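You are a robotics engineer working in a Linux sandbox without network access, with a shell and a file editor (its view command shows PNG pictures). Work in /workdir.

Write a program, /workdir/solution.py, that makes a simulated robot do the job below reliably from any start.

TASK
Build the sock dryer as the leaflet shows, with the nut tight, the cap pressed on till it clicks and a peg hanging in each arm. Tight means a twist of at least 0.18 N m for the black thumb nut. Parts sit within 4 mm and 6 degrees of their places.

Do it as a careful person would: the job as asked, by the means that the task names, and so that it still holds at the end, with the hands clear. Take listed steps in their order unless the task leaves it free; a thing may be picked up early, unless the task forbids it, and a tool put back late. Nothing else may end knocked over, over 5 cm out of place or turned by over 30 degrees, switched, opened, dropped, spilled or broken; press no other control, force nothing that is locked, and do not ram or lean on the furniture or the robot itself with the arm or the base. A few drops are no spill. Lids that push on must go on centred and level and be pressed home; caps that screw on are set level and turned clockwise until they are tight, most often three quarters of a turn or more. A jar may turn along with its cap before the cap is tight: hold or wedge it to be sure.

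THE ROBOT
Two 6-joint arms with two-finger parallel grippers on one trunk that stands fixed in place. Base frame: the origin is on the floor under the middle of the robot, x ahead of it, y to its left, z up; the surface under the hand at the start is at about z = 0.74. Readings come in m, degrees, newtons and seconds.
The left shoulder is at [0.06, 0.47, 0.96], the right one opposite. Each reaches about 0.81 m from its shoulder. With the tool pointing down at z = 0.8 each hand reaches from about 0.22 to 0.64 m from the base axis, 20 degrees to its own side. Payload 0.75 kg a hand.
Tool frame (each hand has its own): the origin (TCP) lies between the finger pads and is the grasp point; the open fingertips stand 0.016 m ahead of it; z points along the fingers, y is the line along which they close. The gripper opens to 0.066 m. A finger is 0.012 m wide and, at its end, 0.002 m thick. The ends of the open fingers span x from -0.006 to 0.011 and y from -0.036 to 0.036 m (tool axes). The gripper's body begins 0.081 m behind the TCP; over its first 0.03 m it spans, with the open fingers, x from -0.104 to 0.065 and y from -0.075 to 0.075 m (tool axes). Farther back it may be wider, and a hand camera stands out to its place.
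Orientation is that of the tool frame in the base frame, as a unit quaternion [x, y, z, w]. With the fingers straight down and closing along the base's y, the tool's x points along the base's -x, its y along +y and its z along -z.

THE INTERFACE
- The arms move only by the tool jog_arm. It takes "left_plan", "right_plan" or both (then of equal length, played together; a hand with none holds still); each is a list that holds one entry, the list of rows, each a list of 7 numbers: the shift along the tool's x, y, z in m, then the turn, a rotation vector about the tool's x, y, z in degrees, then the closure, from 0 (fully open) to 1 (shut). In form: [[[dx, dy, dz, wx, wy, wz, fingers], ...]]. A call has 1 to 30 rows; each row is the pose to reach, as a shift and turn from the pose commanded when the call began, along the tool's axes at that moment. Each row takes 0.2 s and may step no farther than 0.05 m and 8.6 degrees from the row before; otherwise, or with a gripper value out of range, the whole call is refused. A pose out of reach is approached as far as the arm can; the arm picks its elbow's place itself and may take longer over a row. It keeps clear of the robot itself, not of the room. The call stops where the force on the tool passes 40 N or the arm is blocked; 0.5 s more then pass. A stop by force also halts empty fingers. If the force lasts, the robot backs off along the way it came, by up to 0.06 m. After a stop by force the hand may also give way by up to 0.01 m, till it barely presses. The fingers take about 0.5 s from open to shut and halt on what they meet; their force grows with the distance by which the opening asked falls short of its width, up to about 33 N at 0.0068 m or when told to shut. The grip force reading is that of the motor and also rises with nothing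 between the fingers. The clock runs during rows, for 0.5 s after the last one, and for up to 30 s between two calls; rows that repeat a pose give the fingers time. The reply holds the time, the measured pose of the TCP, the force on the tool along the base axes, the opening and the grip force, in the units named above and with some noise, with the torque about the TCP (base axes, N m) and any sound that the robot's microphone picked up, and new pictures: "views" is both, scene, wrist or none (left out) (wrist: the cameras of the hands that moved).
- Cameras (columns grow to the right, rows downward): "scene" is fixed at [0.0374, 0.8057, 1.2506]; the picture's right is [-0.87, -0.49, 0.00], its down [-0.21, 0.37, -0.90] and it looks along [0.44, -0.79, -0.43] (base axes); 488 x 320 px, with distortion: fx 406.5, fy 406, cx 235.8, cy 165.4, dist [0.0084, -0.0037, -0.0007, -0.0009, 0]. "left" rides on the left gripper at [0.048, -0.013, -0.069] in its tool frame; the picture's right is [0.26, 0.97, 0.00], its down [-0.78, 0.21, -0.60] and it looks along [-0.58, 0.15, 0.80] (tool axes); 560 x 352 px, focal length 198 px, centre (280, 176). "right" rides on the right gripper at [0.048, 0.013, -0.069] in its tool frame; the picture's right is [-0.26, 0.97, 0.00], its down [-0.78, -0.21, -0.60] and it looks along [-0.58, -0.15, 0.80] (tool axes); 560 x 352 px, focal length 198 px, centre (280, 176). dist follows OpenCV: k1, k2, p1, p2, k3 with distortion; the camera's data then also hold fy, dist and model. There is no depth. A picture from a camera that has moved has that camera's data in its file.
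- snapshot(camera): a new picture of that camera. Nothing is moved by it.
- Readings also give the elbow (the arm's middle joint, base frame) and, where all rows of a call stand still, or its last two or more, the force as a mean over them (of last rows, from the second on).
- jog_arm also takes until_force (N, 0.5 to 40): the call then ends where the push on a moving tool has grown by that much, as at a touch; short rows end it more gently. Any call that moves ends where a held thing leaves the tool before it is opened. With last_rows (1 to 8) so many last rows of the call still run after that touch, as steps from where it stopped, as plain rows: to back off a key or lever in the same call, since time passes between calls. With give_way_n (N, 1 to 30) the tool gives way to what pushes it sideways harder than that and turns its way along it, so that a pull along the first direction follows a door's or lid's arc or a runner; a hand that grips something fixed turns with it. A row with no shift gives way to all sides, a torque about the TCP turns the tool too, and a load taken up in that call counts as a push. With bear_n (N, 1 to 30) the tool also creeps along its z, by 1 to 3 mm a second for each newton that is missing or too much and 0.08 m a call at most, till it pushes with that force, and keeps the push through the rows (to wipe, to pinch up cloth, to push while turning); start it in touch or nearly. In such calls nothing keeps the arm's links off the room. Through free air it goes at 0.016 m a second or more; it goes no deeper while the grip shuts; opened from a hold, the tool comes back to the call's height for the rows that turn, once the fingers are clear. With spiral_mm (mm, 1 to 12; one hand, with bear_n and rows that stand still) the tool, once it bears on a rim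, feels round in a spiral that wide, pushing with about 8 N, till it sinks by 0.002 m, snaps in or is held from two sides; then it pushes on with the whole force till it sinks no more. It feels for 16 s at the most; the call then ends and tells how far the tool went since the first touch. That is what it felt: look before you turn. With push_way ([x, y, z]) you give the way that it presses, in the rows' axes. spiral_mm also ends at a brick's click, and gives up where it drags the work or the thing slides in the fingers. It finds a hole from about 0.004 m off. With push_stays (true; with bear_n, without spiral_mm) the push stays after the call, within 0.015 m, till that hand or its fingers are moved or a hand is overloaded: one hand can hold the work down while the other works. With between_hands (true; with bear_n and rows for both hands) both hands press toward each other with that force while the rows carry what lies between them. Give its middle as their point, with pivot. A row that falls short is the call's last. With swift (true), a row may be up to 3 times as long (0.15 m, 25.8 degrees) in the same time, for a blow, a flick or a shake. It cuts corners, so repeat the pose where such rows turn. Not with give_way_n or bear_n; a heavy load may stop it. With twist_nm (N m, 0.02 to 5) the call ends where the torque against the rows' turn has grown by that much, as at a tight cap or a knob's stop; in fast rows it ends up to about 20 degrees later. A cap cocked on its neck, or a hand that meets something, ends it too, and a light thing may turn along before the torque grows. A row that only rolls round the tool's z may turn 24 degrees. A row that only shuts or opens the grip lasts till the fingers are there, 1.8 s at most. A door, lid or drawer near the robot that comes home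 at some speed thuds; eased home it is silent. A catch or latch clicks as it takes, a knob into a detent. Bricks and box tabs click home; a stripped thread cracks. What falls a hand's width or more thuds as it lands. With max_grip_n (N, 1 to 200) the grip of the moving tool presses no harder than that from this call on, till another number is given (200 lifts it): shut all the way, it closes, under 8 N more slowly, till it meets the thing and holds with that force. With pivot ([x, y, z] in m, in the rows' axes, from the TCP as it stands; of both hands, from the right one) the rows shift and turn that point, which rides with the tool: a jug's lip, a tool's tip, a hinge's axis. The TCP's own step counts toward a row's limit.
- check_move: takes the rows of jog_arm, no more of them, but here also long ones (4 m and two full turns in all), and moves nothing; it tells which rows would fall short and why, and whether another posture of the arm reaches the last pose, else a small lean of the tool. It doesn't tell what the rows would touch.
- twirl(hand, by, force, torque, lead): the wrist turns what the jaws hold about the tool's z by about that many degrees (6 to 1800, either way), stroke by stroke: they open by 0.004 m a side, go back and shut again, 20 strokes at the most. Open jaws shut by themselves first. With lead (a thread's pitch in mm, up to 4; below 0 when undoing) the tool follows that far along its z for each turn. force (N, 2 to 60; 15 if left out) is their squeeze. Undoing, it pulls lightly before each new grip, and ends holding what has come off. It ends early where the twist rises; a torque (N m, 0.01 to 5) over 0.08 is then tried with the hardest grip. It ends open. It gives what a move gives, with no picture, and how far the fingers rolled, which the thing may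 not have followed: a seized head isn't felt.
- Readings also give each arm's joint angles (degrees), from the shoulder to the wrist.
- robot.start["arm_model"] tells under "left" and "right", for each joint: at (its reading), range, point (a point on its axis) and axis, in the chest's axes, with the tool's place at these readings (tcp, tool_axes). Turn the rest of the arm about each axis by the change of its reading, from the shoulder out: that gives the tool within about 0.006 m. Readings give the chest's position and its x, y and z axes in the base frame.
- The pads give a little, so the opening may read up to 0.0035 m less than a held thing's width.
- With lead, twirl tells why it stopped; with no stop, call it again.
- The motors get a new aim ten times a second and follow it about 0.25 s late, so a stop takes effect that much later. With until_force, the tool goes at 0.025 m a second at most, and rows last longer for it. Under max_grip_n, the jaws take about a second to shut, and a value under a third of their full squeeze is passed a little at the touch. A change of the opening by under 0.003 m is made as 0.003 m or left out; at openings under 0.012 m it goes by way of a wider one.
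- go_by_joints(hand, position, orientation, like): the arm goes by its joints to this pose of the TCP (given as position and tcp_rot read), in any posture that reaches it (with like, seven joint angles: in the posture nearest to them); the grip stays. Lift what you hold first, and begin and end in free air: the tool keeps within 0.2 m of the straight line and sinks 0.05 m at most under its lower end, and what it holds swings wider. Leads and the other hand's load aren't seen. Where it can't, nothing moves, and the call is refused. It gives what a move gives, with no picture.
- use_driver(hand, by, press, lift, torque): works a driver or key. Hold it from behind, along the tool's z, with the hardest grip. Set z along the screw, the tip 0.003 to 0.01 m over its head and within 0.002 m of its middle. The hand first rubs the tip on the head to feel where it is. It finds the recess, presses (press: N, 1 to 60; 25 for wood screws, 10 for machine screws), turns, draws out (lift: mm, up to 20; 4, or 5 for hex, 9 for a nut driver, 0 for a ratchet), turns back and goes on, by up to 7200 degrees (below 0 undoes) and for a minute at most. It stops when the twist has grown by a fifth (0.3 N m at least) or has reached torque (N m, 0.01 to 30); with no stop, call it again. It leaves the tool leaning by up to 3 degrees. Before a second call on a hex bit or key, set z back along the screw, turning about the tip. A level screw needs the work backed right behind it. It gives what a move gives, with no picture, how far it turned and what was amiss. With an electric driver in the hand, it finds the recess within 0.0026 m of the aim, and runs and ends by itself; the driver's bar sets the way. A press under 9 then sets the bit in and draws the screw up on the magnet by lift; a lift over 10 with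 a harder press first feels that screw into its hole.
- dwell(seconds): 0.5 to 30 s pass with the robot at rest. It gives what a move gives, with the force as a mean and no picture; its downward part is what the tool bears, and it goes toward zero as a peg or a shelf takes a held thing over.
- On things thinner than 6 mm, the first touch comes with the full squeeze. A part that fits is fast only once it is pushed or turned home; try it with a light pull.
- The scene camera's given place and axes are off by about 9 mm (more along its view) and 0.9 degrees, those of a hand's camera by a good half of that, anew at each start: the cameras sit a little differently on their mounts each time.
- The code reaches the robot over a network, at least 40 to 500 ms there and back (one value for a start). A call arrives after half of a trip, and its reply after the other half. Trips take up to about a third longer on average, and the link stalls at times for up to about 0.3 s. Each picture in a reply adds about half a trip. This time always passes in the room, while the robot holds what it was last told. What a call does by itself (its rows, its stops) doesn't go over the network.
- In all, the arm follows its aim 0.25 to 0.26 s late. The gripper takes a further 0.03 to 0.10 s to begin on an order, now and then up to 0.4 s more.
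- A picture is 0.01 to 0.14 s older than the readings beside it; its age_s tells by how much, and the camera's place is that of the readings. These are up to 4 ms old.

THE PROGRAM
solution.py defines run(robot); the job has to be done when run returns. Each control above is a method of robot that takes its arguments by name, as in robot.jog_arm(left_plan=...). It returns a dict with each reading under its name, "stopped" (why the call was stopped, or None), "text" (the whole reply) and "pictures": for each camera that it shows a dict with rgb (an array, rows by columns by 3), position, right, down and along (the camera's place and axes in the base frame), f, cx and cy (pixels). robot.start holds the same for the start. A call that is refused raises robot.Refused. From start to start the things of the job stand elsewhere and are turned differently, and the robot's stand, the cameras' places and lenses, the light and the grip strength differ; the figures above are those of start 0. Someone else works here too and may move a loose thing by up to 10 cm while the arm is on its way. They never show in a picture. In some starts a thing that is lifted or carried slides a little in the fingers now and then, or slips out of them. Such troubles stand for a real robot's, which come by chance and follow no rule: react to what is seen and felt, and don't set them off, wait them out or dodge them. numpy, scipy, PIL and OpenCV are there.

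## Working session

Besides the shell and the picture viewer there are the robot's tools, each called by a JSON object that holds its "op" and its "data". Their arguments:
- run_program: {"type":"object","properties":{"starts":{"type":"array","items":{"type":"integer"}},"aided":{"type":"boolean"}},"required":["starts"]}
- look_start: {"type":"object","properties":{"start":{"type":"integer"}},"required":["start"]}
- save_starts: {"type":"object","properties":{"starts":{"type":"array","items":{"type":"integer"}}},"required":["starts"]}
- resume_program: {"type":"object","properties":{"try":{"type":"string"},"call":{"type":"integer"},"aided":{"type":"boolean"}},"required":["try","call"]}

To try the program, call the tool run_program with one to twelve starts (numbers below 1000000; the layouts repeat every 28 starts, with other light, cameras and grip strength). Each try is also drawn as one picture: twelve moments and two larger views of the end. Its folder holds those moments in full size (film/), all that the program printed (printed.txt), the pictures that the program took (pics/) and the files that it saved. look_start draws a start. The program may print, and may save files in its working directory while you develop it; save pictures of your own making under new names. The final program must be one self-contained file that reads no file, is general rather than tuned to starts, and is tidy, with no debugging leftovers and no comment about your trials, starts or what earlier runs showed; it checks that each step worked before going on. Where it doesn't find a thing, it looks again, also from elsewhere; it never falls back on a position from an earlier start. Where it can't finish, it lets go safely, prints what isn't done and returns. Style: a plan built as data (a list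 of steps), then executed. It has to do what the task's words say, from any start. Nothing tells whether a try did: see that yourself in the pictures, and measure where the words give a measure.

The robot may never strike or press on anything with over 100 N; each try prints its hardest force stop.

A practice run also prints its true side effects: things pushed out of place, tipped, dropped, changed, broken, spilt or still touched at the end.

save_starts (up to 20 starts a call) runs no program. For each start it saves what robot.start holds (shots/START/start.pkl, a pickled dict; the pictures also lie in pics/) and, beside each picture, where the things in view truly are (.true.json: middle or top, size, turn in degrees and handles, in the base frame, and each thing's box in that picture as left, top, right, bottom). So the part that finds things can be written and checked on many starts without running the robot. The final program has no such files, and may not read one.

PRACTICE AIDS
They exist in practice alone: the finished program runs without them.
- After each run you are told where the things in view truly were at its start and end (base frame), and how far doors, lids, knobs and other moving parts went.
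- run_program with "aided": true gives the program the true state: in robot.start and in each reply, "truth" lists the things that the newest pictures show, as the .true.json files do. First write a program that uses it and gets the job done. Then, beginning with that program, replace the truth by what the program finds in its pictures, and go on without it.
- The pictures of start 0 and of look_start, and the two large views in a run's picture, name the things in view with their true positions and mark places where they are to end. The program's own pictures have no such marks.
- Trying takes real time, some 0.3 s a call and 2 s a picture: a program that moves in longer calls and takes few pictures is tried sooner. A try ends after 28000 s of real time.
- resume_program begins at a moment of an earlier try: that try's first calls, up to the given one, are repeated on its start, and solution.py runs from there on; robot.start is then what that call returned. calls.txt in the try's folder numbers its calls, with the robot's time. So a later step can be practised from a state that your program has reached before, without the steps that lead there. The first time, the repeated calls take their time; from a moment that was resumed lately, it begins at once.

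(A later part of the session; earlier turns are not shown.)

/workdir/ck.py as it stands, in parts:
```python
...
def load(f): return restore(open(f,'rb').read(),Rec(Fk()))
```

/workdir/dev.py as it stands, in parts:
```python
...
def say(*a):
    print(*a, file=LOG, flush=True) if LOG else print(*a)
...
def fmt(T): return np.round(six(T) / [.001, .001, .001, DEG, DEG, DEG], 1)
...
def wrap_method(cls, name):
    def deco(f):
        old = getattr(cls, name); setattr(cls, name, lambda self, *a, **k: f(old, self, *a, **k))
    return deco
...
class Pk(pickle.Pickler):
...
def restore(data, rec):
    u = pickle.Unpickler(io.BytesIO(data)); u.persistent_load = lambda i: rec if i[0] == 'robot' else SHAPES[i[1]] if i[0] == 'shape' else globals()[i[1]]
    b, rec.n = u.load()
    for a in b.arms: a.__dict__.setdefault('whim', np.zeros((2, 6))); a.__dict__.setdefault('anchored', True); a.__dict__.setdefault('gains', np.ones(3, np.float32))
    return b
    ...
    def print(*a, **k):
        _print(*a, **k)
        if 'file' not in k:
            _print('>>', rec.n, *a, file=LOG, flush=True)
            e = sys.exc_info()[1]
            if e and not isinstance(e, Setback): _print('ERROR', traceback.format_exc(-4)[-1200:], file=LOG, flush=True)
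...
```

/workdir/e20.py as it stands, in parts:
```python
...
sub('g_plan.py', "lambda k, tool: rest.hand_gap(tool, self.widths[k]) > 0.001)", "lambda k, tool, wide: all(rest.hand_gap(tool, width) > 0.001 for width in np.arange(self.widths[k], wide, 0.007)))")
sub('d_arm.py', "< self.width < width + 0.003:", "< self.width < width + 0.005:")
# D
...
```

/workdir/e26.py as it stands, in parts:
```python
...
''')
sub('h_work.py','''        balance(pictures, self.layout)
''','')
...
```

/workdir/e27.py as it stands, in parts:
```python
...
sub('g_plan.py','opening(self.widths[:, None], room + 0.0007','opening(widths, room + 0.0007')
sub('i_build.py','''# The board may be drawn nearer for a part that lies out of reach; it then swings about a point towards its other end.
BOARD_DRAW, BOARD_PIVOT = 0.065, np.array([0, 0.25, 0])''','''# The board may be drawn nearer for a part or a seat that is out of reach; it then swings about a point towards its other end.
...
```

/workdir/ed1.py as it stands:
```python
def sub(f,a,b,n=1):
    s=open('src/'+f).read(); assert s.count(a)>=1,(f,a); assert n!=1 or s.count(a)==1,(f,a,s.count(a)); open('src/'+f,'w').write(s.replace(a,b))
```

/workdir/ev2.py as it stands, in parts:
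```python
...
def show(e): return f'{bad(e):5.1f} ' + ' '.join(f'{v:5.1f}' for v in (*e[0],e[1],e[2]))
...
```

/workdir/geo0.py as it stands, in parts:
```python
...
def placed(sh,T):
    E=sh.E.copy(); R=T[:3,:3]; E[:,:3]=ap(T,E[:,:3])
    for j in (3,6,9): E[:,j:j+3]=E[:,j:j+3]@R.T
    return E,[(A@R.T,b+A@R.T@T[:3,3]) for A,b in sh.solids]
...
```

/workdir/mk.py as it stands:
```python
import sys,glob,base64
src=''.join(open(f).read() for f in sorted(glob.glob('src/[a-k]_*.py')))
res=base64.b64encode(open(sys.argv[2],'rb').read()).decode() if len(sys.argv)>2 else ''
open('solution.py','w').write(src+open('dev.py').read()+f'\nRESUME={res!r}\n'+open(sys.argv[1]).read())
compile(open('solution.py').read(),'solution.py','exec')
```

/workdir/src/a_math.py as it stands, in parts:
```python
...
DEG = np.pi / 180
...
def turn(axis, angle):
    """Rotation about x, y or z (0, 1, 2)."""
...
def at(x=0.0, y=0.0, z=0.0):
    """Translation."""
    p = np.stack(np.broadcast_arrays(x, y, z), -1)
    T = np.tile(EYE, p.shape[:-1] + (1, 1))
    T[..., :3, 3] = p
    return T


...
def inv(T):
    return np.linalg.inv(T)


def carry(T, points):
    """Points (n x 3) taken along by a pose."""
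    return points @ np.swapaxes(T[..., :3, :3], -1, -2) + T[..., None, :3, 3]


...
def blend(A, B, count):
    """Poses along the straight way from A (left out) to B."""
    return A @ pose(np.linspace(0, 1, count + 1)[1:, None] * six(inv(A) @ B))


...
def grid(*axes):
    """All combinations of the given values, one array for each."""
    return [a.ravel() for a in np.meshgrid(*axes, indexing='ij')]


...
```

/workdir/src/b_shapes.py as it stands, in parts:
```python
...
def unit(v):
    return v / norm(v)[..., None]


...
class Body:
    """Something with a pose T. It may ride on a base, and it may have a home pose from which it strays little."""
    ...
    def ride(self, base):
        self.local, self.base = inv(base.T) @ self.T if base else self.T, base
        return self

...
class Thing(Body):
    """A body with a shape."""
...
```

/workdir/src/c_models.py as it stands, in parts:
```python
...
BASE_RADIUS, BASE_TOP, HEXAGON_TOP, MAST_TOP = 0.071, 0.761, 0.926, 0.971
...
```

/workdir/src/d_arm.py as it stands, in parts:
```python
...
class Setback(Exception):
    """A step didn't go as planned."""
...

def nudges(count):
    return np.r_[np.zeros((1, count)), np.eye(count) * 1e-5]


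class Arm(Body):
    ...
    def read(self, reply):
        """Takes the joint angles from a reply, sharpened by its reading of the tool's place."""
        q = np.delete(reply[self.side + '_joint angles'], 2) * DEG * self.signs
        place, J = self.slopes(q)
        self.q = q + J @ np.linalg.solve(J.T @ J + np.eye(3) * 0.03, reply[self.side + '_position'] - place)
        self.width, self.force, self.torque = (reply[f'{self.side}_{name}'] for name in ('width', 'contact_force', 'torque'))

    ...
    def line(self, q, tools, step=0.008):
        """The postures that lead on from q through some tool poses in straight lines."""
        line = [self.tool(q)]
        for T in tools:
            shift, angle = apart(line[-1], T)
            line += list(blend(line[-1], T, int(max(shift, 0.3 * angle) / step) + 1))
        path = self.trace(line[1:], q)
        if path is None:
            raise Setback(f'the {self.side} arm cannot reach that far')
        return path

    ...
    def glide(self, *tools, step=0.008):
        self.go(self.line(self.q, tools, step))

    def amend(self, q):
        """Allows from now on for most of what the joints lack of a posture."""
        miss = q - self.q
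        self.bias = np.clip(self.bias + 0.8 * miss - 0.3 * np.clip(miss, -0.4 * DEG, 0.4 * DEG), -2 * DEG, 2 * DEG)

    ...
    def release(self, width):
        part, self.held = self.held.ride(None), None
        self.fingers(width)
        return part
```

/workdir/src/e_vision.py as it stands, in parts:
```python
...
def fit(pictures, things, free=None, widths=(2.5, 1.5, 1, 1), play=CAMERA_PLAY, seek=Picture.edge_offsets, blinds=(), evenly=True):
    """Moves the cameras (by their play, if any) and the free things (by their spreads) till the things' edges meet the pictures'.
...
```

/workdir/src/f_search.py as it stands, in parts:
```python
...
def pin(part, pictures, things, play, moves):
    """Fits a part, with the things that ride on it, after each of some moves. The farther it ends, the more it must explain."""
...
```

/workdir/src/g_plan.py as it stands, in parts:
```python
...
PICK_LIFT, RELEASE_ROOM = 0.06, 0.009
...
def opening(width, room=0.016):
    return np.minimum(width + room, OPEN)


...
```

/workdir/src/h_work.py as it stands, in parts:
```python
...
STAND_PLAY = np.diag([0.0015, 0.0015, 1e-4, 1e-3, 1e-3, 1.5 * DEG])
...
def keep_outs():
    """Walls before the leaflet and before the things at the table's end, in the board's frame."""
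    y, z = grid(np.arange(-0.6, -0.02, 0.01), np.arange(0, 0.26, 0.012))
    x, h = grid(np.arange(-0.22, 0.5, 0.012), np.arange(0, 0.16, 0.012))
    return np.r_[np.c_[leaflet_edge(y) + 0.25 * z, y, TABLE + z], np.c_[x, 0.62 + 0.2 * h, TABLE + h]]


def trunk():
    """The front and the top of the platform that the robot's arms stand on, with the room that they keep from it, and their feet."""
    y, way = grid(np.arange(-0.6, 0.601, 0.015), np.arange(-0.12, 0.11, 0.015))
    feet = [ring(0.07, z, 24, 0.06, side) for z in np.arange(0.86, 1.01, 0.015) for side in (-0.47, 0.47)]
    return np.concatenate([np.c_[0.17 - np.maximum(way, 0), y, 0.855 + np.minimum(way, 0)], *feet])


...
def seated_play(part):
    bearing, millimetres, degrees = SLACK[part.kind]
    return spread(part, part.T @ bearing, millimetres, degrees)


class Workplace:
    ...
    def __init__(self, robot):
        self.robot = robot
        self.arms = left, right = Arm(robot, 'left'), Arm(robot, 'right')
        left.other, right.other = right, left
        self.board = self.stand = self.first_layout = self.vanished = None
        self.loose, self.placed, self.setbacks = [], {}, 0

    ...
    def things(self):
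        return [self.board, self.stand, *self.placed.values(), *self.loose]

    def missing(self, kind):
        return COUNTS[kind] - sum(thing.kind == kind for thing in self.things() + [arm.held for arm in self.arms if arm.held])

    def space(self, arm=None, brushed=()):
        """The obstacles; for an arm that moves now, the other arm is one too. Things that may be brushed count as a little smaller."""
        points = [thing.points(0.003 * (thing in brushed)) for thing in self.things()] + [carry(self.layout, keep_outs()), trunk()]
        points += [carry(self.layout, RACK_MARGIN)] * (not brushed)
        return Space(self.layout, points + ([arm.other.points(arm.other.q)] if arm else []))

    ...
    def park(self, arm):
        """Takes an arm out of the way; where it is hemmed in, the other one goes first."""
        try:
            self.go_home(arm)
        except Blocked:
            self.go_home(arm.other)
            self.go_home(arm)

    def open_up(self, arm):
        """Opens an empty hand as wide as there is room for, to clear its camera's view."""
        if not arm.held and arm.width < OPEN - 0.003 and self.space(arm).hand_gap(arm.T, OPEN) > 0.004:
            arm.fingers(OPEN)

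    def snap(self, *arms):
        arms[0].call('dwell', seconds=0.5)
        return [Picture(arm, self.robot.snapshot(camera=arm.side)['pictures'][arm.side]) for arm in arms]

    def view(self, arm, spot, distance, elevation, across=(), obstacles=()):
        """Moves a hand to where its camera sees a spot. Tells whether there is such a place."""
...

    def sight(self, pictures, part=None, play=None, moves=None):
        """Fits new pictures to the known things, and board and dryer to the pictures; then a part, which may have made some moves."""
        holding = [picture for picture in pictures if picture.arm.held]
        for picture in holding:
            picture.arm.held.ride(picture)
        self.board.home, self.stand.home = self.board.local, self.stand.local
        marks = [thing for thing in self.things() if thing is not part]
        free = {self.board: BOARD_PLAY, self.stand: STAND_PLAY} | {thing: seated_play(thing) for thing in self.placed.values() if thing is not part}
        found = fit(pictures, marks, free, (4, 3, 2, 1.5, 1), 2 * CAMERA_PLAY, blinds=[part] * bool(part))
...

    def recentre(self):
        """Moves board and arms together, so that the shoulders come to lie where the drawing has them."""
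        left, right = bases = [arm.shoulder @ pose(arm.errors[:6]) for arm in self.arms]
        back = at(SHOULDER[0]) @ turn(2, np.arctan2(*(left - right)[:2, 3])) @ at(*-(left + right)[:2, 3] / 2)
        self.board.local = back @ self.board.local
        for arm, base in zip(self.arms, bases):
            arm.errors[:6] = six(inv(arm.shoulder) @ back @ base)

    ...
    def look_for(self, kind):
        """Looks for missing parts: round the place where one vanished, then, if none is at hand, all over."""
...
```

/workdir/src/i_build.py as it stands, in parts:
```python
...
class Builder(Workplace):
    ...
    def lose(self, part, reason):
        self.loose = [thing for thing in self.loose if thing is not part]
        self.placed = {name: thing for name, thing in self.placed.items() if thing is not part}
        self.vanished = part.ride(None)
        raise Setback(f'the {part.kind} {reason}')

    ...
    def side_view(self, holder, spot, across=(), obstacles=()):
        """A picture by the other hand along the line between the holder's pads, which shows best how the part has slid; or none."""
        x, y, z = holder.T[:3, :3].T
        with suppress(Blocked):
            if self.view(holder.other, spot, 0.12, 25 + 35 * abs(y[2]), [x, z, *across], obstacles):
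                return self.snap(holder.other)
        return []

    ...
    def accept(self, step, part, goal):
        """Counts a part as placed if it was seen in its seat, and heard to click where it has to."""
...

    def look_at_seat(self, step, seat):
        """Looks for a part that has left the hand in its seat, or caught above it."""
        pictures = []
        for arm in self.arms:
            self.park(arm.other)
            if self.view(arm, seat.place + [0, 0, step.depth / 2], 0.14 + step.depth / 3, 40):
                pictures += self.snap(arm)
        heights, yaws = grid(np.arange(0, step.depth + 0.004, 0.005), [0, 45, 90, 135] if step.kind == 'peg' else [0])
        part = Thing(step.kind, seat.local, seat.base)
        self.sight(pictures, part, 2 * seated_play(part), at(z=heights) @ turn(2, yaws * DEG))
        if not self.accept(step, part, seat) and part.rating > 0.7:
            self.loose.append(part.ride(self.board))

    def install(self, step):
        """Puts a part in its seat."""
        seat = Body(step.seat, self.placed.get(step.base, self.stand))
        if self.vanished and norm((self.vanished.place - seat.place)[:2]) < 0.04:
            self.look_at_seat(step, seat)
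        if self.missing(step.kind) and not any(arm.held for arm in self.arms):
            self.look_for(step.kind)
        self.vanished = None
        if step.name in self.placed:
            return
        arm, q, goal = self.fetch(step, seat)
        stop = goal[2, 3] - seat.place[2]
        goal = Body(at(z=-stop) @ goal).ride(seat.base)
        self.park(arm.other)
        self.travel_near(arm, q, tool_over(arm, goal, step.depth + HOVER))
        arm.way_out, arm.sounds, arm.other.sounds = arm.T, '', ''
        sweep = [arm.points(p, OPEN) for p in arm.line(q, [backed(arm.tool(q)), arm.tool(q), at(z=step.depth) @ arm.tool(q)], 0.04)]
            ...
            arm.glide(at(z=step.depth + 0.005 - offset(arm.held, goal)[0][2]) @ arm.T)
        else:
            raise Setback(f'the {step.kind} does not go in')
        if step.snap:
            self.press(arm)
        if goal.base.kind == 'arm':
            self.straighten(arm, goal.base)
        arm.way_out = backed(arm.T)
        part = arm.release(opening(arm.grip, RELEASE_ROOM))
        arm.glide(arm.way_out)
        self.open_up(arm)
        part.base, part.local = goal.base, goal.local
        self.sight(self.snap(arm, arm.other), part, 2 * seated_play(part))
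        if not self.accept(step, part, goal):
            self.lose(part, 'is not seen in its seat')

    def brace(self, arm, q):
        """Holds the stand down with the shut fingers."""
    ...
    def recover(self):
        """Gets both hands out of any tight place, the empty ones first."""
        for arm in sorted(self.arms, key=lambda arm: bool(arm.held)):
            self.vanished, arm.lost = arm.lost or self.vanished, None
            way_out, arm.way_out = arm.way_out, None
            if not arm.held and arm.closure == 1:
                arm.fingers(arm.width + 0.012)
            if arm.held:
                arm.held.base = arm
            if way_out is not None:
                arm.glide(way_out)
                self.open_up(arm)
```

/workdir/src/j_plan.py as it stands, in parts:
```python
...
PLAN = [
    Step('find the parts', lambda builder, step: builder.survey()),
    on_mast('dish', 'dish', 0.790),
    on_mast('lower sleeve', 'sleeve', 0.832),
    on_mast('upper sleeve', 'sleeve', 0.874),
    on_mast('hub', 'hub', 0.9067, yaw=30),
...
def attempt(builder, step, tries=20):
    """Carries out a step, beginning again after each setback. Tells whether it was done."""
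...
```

View /workdir/v/a.png

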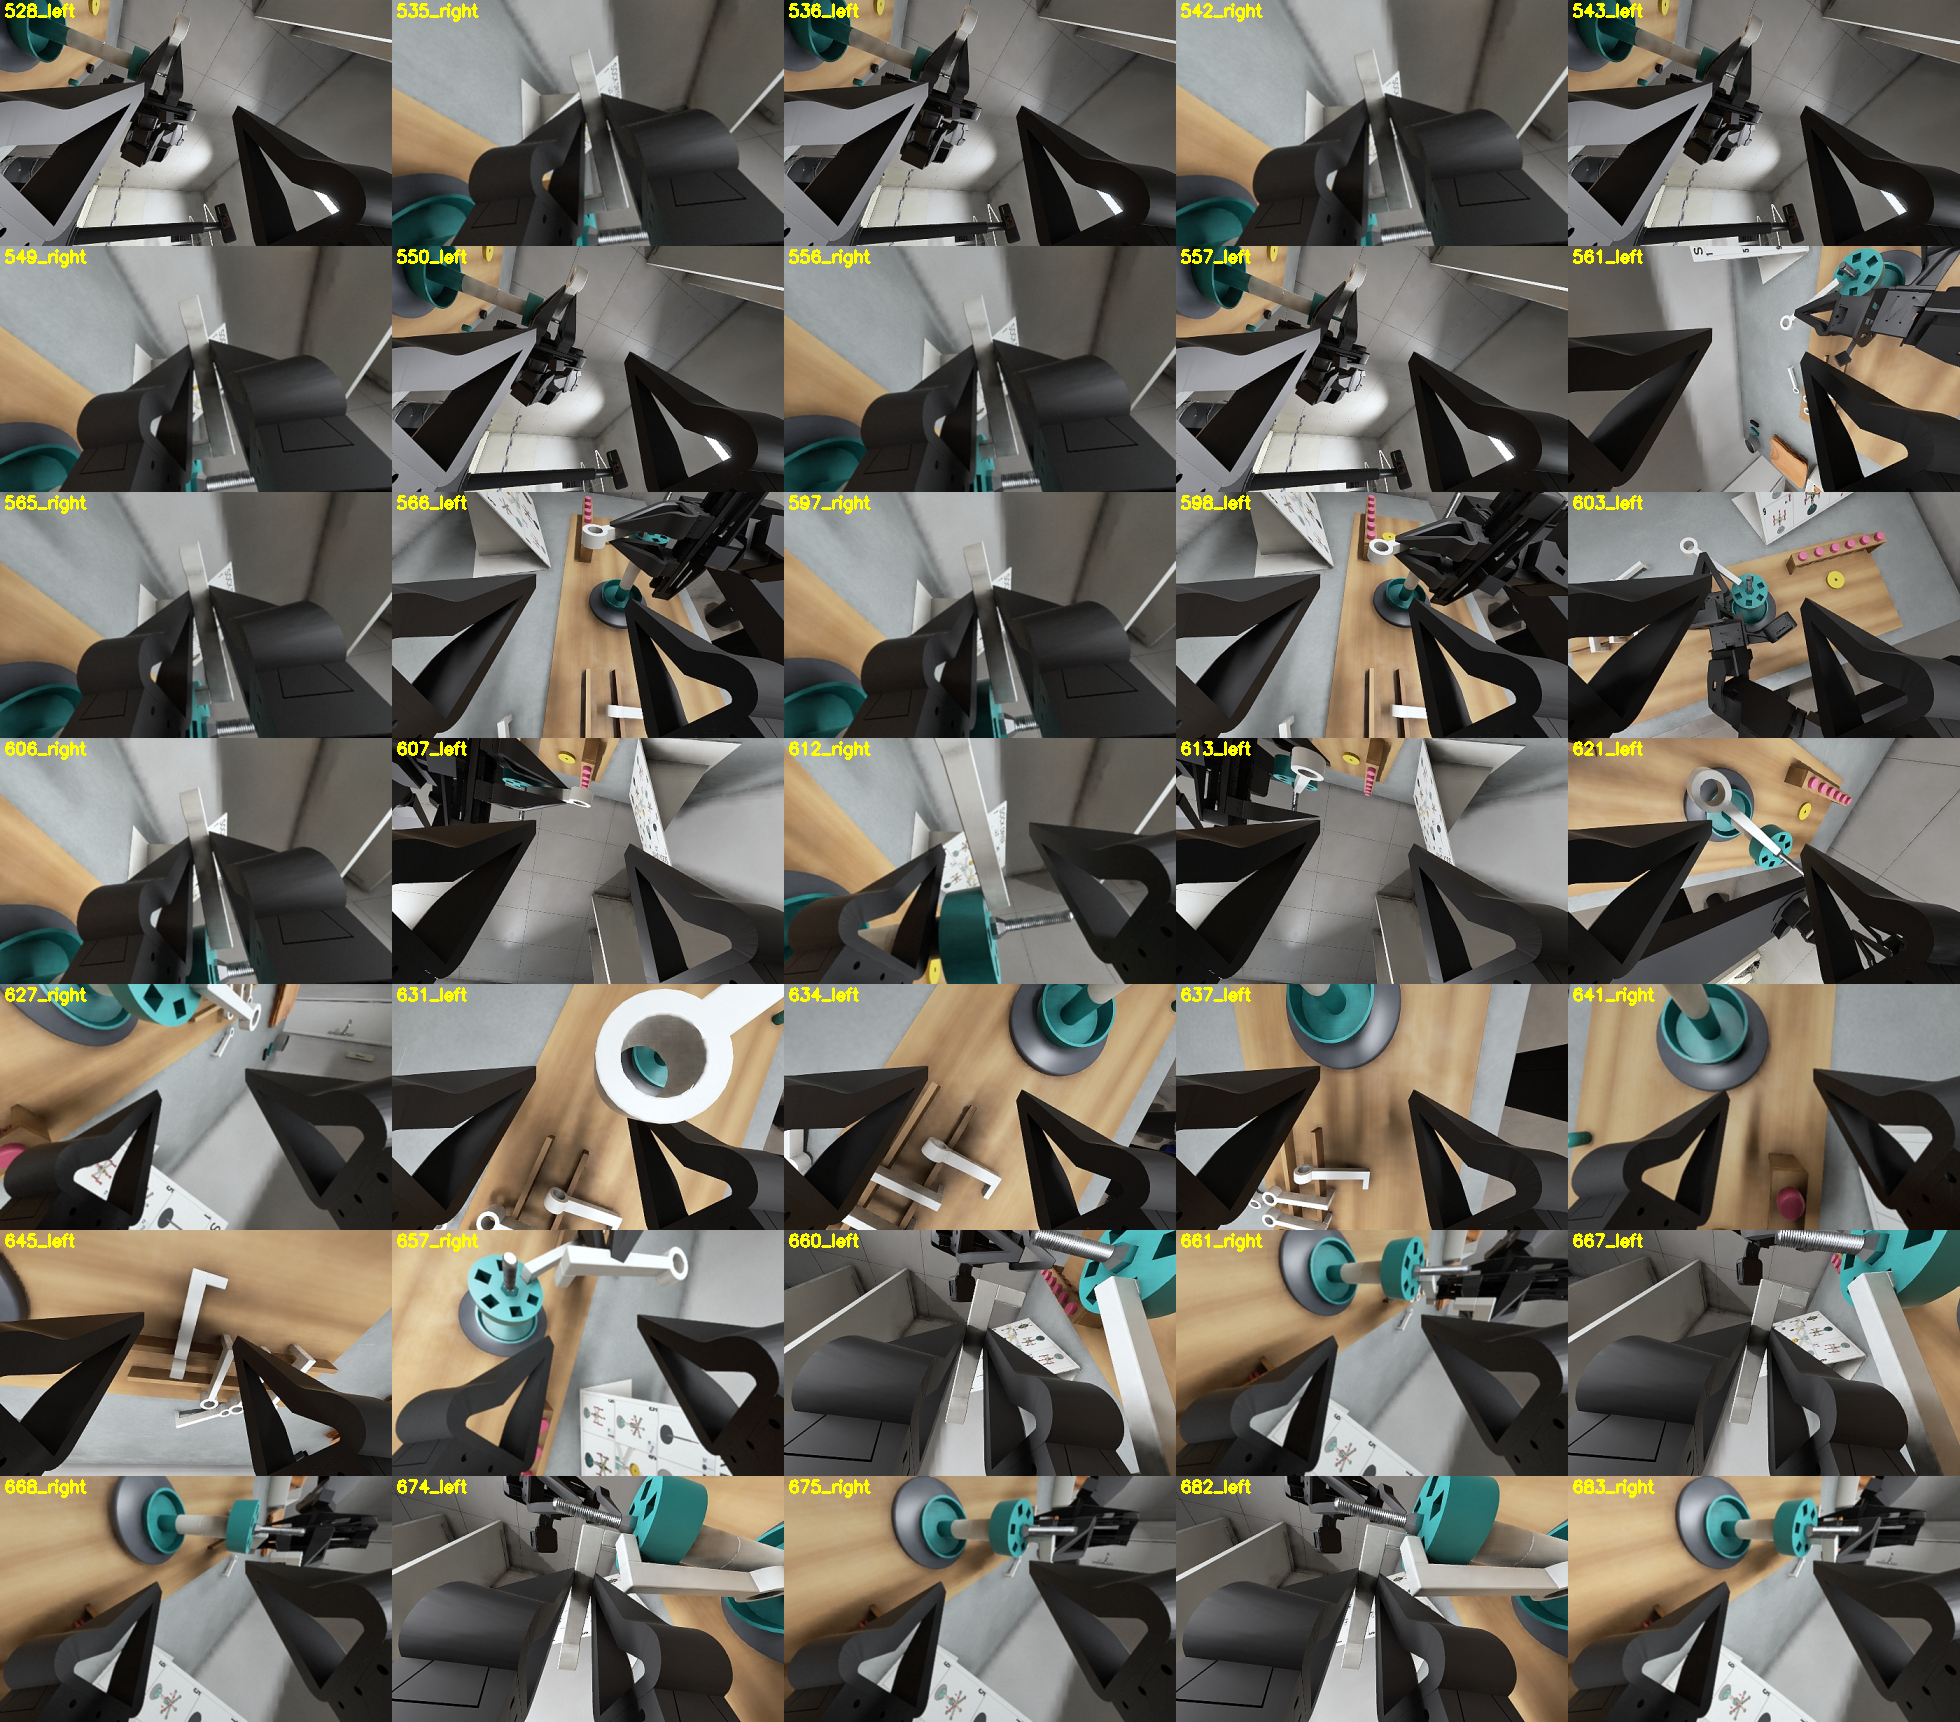

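```bash
cd /workdir; export OMP_NUM_THREADS=1 OPENBLAS_NUM_THREADS=1; python3 - <<'E'
from ed1 import sub
sub('d_arm.py','''    def amend(self, q):''','''    def withdraw(self, tool):
        """Goes straight towards a pose, as far as the arm can reach."""
        for stop in blend(self.T, tool, 8)[::-1]:
            with suppress(Blocked):
                return self.glide(stop)

    def amend(self, q):''')
sub('d_arm.py','''raise Setback(f'the {self.side} arm cannot reach that far')''','''raise OutOfReach(f'the {self.side} arm cannot reach that far')''')
sub('d_arm.py','''with suppress(Blocked):
                return self.glide(stop)''','''with suppress(OutOfReach):
                return self.glide(stop)''')
sub('d_arm.py','''def nudges(count):''','''class OutOfReach(Setback):
    """The arm can't follow a straight line."""


def nudges(count):''')
sub('h_work.py','''self.loose, self.placed, self.setbacks = [], {}, 0''','''self.loose, self.placed, self.unsure, self.setbacks = [], {}, [], 0''')
sub('h_work.py','''for thing in self.things()] + [carry(self.layout, keep_outs()), trunk()]''','''for thing in self.things() + self.unsure] + [carry(self.layout, keep_outs()), trunk()]''')
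sub('h_work.py','''    def sight(self, pictures, part=None''','''    def two_views(self, spot, distance, elevation):
        """Pictures of a spot from two sides, by the empty hands."""
        pictures = []
        for arm in (2 * [arm for arm in self.arms if not arm.held])[:2]:
            self.park(arm.other)
            if self.view(arm, spot, distance, elevation, [unit(picture.place - spot) for picture in pictures if picture.arm is arm]):
                pictures += self.snap(arm)
        return pictures

    def sight(self, pictures, part=None''')
sub('h_work.py','''    def recentre(self):''','''    def find_heading(self, pictures):
        """Finds how the stand is turned, which only the hexagon, the hub's sockets and the arms show."""
        self.sight(pictures)
        for thing in self.placed.values():
            thing.local = thing.home
        before, fits = self.stand.local, []
        for yaw in np.arange(-30, 31, 5):
            self.stand.local = before
            pin(self.stand, pictures, self.things(), STAND_PLAY, [turn(2, yaw * DEG)])
            fits.append((self.stand.rating + 0.02 * (yaw == 0) - 0.0003 * abs(yaw), self.stand.local))
        self.stand.local = max(fits, key=lambda fit: fit[0])[1]
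        self.sight(pictures)

    def recentre(self):''')
sub('i_build.py','''    def look_at_seat(self, step, seat):
        """Looks for a part that has left the hand in its seat, or caught above it."""
        pictures = []
        for arm in self.arms:
            self.park(arm.other)
            if self.view(arm, seat.place + [0, 0, step.depth / 2], 0.14 + step.depth / 3, 40):
                pictures += self.snap(arm)
        heights, yaws = grid(np.arange(0, step.depth + 0.004, 0.005), [0, 45, 90, 135] if step.kind == 'peg' else [0])
        part = Thing(step.kind, seat.local, seat.base)
        self.sight(pictures, part, 2 * seated_play(part), at(z=heights) @ turn(2, yaws * DEG))
        if not self.accept(step, part, seat) and part.rating > 0.7:
            self.loose.append(part.ride(self.board))
''','''    def look_at_seat(self, step, seat, demand):
        """Finds the stand anew, and looks whether a missing part sits in the seat or is caught above it, with so good a fit."""
        part = Thing(step.kind, seat.local, seat.base)
        self.unsure = [part] if self.missing(step.kind) else []
        if 'upper sleeve' in self.placed:
            self.find_heading(self.two_views((self.stand.T @ at(z=HEXAGON_TOP - 0.01))[:3, 3], 0.13, 55 if 'hub' in self.placed else 30))
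        if self.unsure:
            pictures = self.two_views(seat.place + [0, 0, step.depth / 2], 0.14 + step.depth / 3, 40)
            heights, yaws = grid(np.arange(0, step.depth + 0.004, 0.005), [0, 45, 90, 135] if step.kind == 'peg' else [0])
            self.sight(pictures, part, 2 * seated_play(part), at(z=heights) @ turn(2, yaws * DEG))
            if part.rating >= demand and not self.accept(step, part, seat) and part.rating > 0.7:
                self.loose.append(part.ride(self.board))
''')
sub('i_build.py','''            self.look_at_seat(step, seat)
        if self.missing(step.kind) and not any(arm.held for arm in self.arms):
            self.look_for(step.kind)
        self.vanished = None
''','''            self.look_at_seat(step, seat, 0)
        elif self.setbacks % 3 == 2:
            self.look_at_seat(step, seat, 0.65)
        if self.missing(step.kind) and step.name not in self.placed and not any(arm.held for arm in self.arms):
            self.look_for(step.kind)
        self.vanished, self.unsure = None, []
''')
sub('i_build.py','''        part = arm.release(opening(arm.grip, RELEASE_ROOM))
        arm.glide(arm.way_out)
''','''        part = self.vanished = arm.held
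        arm.release(opening(arm.grip, RELEASE_ROOM))
        arm.withdraw(arm.way_out)
''')
sub('i_build.py','''            self.lose(part, 'is not seen in its seat')
''','''            self.lose(part, 'is not seen in its seat')
        self.vanished = None
''')
sub('i_build.py','''                arm.glide(way_out)
                self.open_up(arm)''','''                arm.withdraw(way_out)
                self.open_up(arm)''')
sub('i_build.py','''        seat = Body(step.seat, self.placed.get(step.base, self.stand))
''','''        seat, self.unsure = Body(step.seat, self.placed.get(step.base, self.stand)), []
''')
s=open('dev.py').read(); s=s.replace("    b, rec.n = u.load()\n","    b, rec.n = u.load(); b.__dict__.setdefault('unsure', [])\n"); open('dev.py','w').write(s)
E
cat ck.py | head -20
cat > s11.py <<'E'
@wrap_method(Workplace, 'find_heading')
def _(old, self, pictures):
    T = self.stand.T; t=time.time(); old(self, pictures); say('   HEADING', len(pictures), fmt(inv(T) @ self.stand.T), fmt(inv(self.layout) @ self.stand.T), round(time.time()-t,1))
def script(b):
    first = len(b.placed) + 1
    for yaw in (0, 22, -14):
        b.stand.local = b.stand.local @ turn(2, yaw * DEG); step = PLAN[first]
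        say('TEST', yaw); b.look_at_seat(step, Body(step.seat, b.placed.get(step.base, b.stand)), .65)
    if 'hub' in b.placed:
        gone = next(p for p in b.loose if p.kind == 'arm'); b.loose.remove(gone)
        say('TEST empty'); b.look_at_seat(step, Body(step.seat, b.placed['hub']), .65); say(step.name in b.placed, b.unsure[0].rating); b.loose.append(gone); b.unsure = []
        old = b.line_up; n = [0]
        def line_up(*a):
            n[0] += 1
            if n[0] < 3: raise Setback('fake')
            return old(*a)
        b.line_up = line_up
        attempt(b, step); del b.line_up
        b.vanished = b.placed.pop(step.name).ride(None); b.stand.local = b.stand.local @ turn(2, 20 * DEG); b.vanished.local = b.placed['hub'].T @ step.seat
        say('TEST lost'); print(attempt(b, step, 2), list(b.placed))
    else:
        print(attempt(b, PLAN[first]))
E
grep -H "CK 0[34]" runs/036_start14[0-4]/trace.txt
```

```text
import glob,sys
for f in sorted(glob.glob('src/[a-k]_*.py')): exec(compile(open(f).read(),f,'exec'))
exec(open('dev.py').read())
class Fk:
    start=None; Refused=KeyError
def load(f): return restore(open(f,'rb').read(),Rec(Fk()))
runs/036_start140/trace.txt:CK 03 call 305 t 574 11:04:46
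runs/036_start140/trace.txt:CK 04 call 361 t 668 11:05:58
runs/036_start141/trace.txt:CK 03 call 317 t 602 11:06:00
runs/036_start141/trace.txt:CK 04 call 370 t 700 11:07:21
runs/036_start142/trace.txt:CK 03 call 279 t 463 11:02:34
runs/036_start142/trace.txt:CK 04 call 330 t 545 11:03:34
runs/036_start144/trace.txt:CK 03 call 275 t 487 11:04:13
runs/036_start144/trace.txt:CK 04 call 332 t 591 11:05:30
```

```bash
cd /workdir; python3 mk.py s11.py runs/036_start142/ck_04.pkl
```

```text
(no output)
```

{"op": "resume_program", "data": {"try": "036_start142", "call": 330, "aided": true}}

```text
start 142: the program ran to its end; ended at 995 s after 140 calls; force stops 0; side effects: none; picture: runs/039_start142/film.png
truly, at the start (base frame, m): peg dish middle [0.303, 0.344, 0.77], turned -128.0 degrees; mast sleeve middle [0.424, 0.193, 0.77], turned 121.0 degrees; mast sleeve middle [0.657, 0.163, 0.752], turned -98.0 degrees; dryer hub middle [0.506, -0.338, 0.761], turned 176.0 degrees; dryer arm middle [0.525, 0.364, 0.752], turned 82.0 degrees; hanging peg middle [0.561, -0.255, 0.789], turned -90.0 degrees; dryer arm middle [0.534, 0.279, 0.768], turned 0.0 degrees; hanging peg middle [0.561, -0.302, 0.789], turned -90.0 degrees; dryer arm middle [0.534, 0.233, 0.768], turned 0.0 degrees; hanging peg middle [0.561, -0.349, 0.789], turned -90.0 degrees; dryer arm middle [0.436, 0.328, 0.754], turned 96.0 degrees; hanging peg middle [0.561, -0.396, 0.789], turned -90.0 degrees; dryer arm middle [0.534, 0.141, 0.768], turned 0.0 degrees; hanging peg middle [0.561, -0.443, 0.789], turned -90.0 degrees; dryer arm middle [0.534, 0.095, 0.768], turned 0.0 degrees; hanging peg middle [0.561, -0.49, 0.789], turned -90.0 degrees
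truly, at the end (base frame, m): peg dish middle [0.487, -0.08, 0.79], turned -7.0 degrees; mast sleeve middle [0.487, -0.081, 0.832], turned 74.0 degrees; mast sleeve middle [0.487, -0.081, 0.874], turned -11.0 degrees; dryer hub middle [0.486, -0.08, 0.907], turned -91.0 degrees; dryer arm middle [0.526, 0.364, 0.752], turned 82.0 degrees; hanging peg middle [0.561, -0.255, 0.789], turned -90.0 degrees; dryer arm middle [0.534, 0.279, 0.768], turned 0.0 degrees; hanging peg middle [0.561, -0.302, 0.789], turned -90.0 degrees; dryer arm middle [0.534, 0.233, 0.768], turned 0.0 degrees; hanging peg middle [0.561, -0.349, 0.789], turned -90.0 degrees; dryer arm middle [0.436, 0.328, 0.754], turned 96.0 degrees; hanging peg middle [0.561, -0.396, 0.789], turned -90.0 degrees; dryer arm middle [0.534, 0.141, 0.768], turned 0.0 degrees; hanging peg middle [0.561, -0.443, 0.789], turned -90.0 degrees; dryer arm middle [0.534, 0.095, 0.768], turned 0.0 degrees; hanging peg middle [0.561, -0.49, 0.789], turned -90.0 degrees
arm 1: Can't get local object 'script.<locals>.line_up'
arm 1: Can't get local object 'script.<locals>.line_up'
arm 1: Can't get local object 'script.<locals>.line_up'
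arm 1: Can't get local object 'script.<locals>.line_up'
arm 1: Can't get local object 'script.<locals>.line_up'
arm 1: Can't get local object 'script.<locals>.line_up'
arm 1: Can't get local object 'script.<locals>.line_up'
arm 1: Can't get local object 'script.<locals>.line_up'
arm 1: Can't get local object 'script.<locals>.line_up'
arm 1: Can't get local object 'script.<locals>.line_up'
arm 1: Can't get local object 'script.<locals>.line_up'
arm 1: Can't get local object 'script.<locals>.line_up'
arm 1: Can't get local object 'script.<locals>.line_up'
arm 1: Can't get local object 'script.<locals>.line_up'
arm 1: Can't get local object 'script.<locals>.line_up'
arm 1: Can't get local object 'script.<locals>.line_up'
arm 1: Can't get local object 'script.<locals>.line_up'
arm 1: Can't get local object 'script.<locals>.line_up'
arm 1: Can't get local object 'script.<locals>.line_up'
arm 1: Can't get local object 'script.<locals>.line_up'
Traceback (most recent call last):
  File "solution.py", line 2306, in run
    script(b)
    ~~~~~~^^^
  File "solution.py", line 2340, in script
    b.vanished = b.placed.pop(step.name).ride(None); b.stand.local = b.stand.local @ turn(2, 20 * DEG); b.vanished.local = b.placed['hub'].T @ step.seat
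                 ~~~~~~~~~~~~^^^^^^^^^^^
KeyError: 'arm 1'
```

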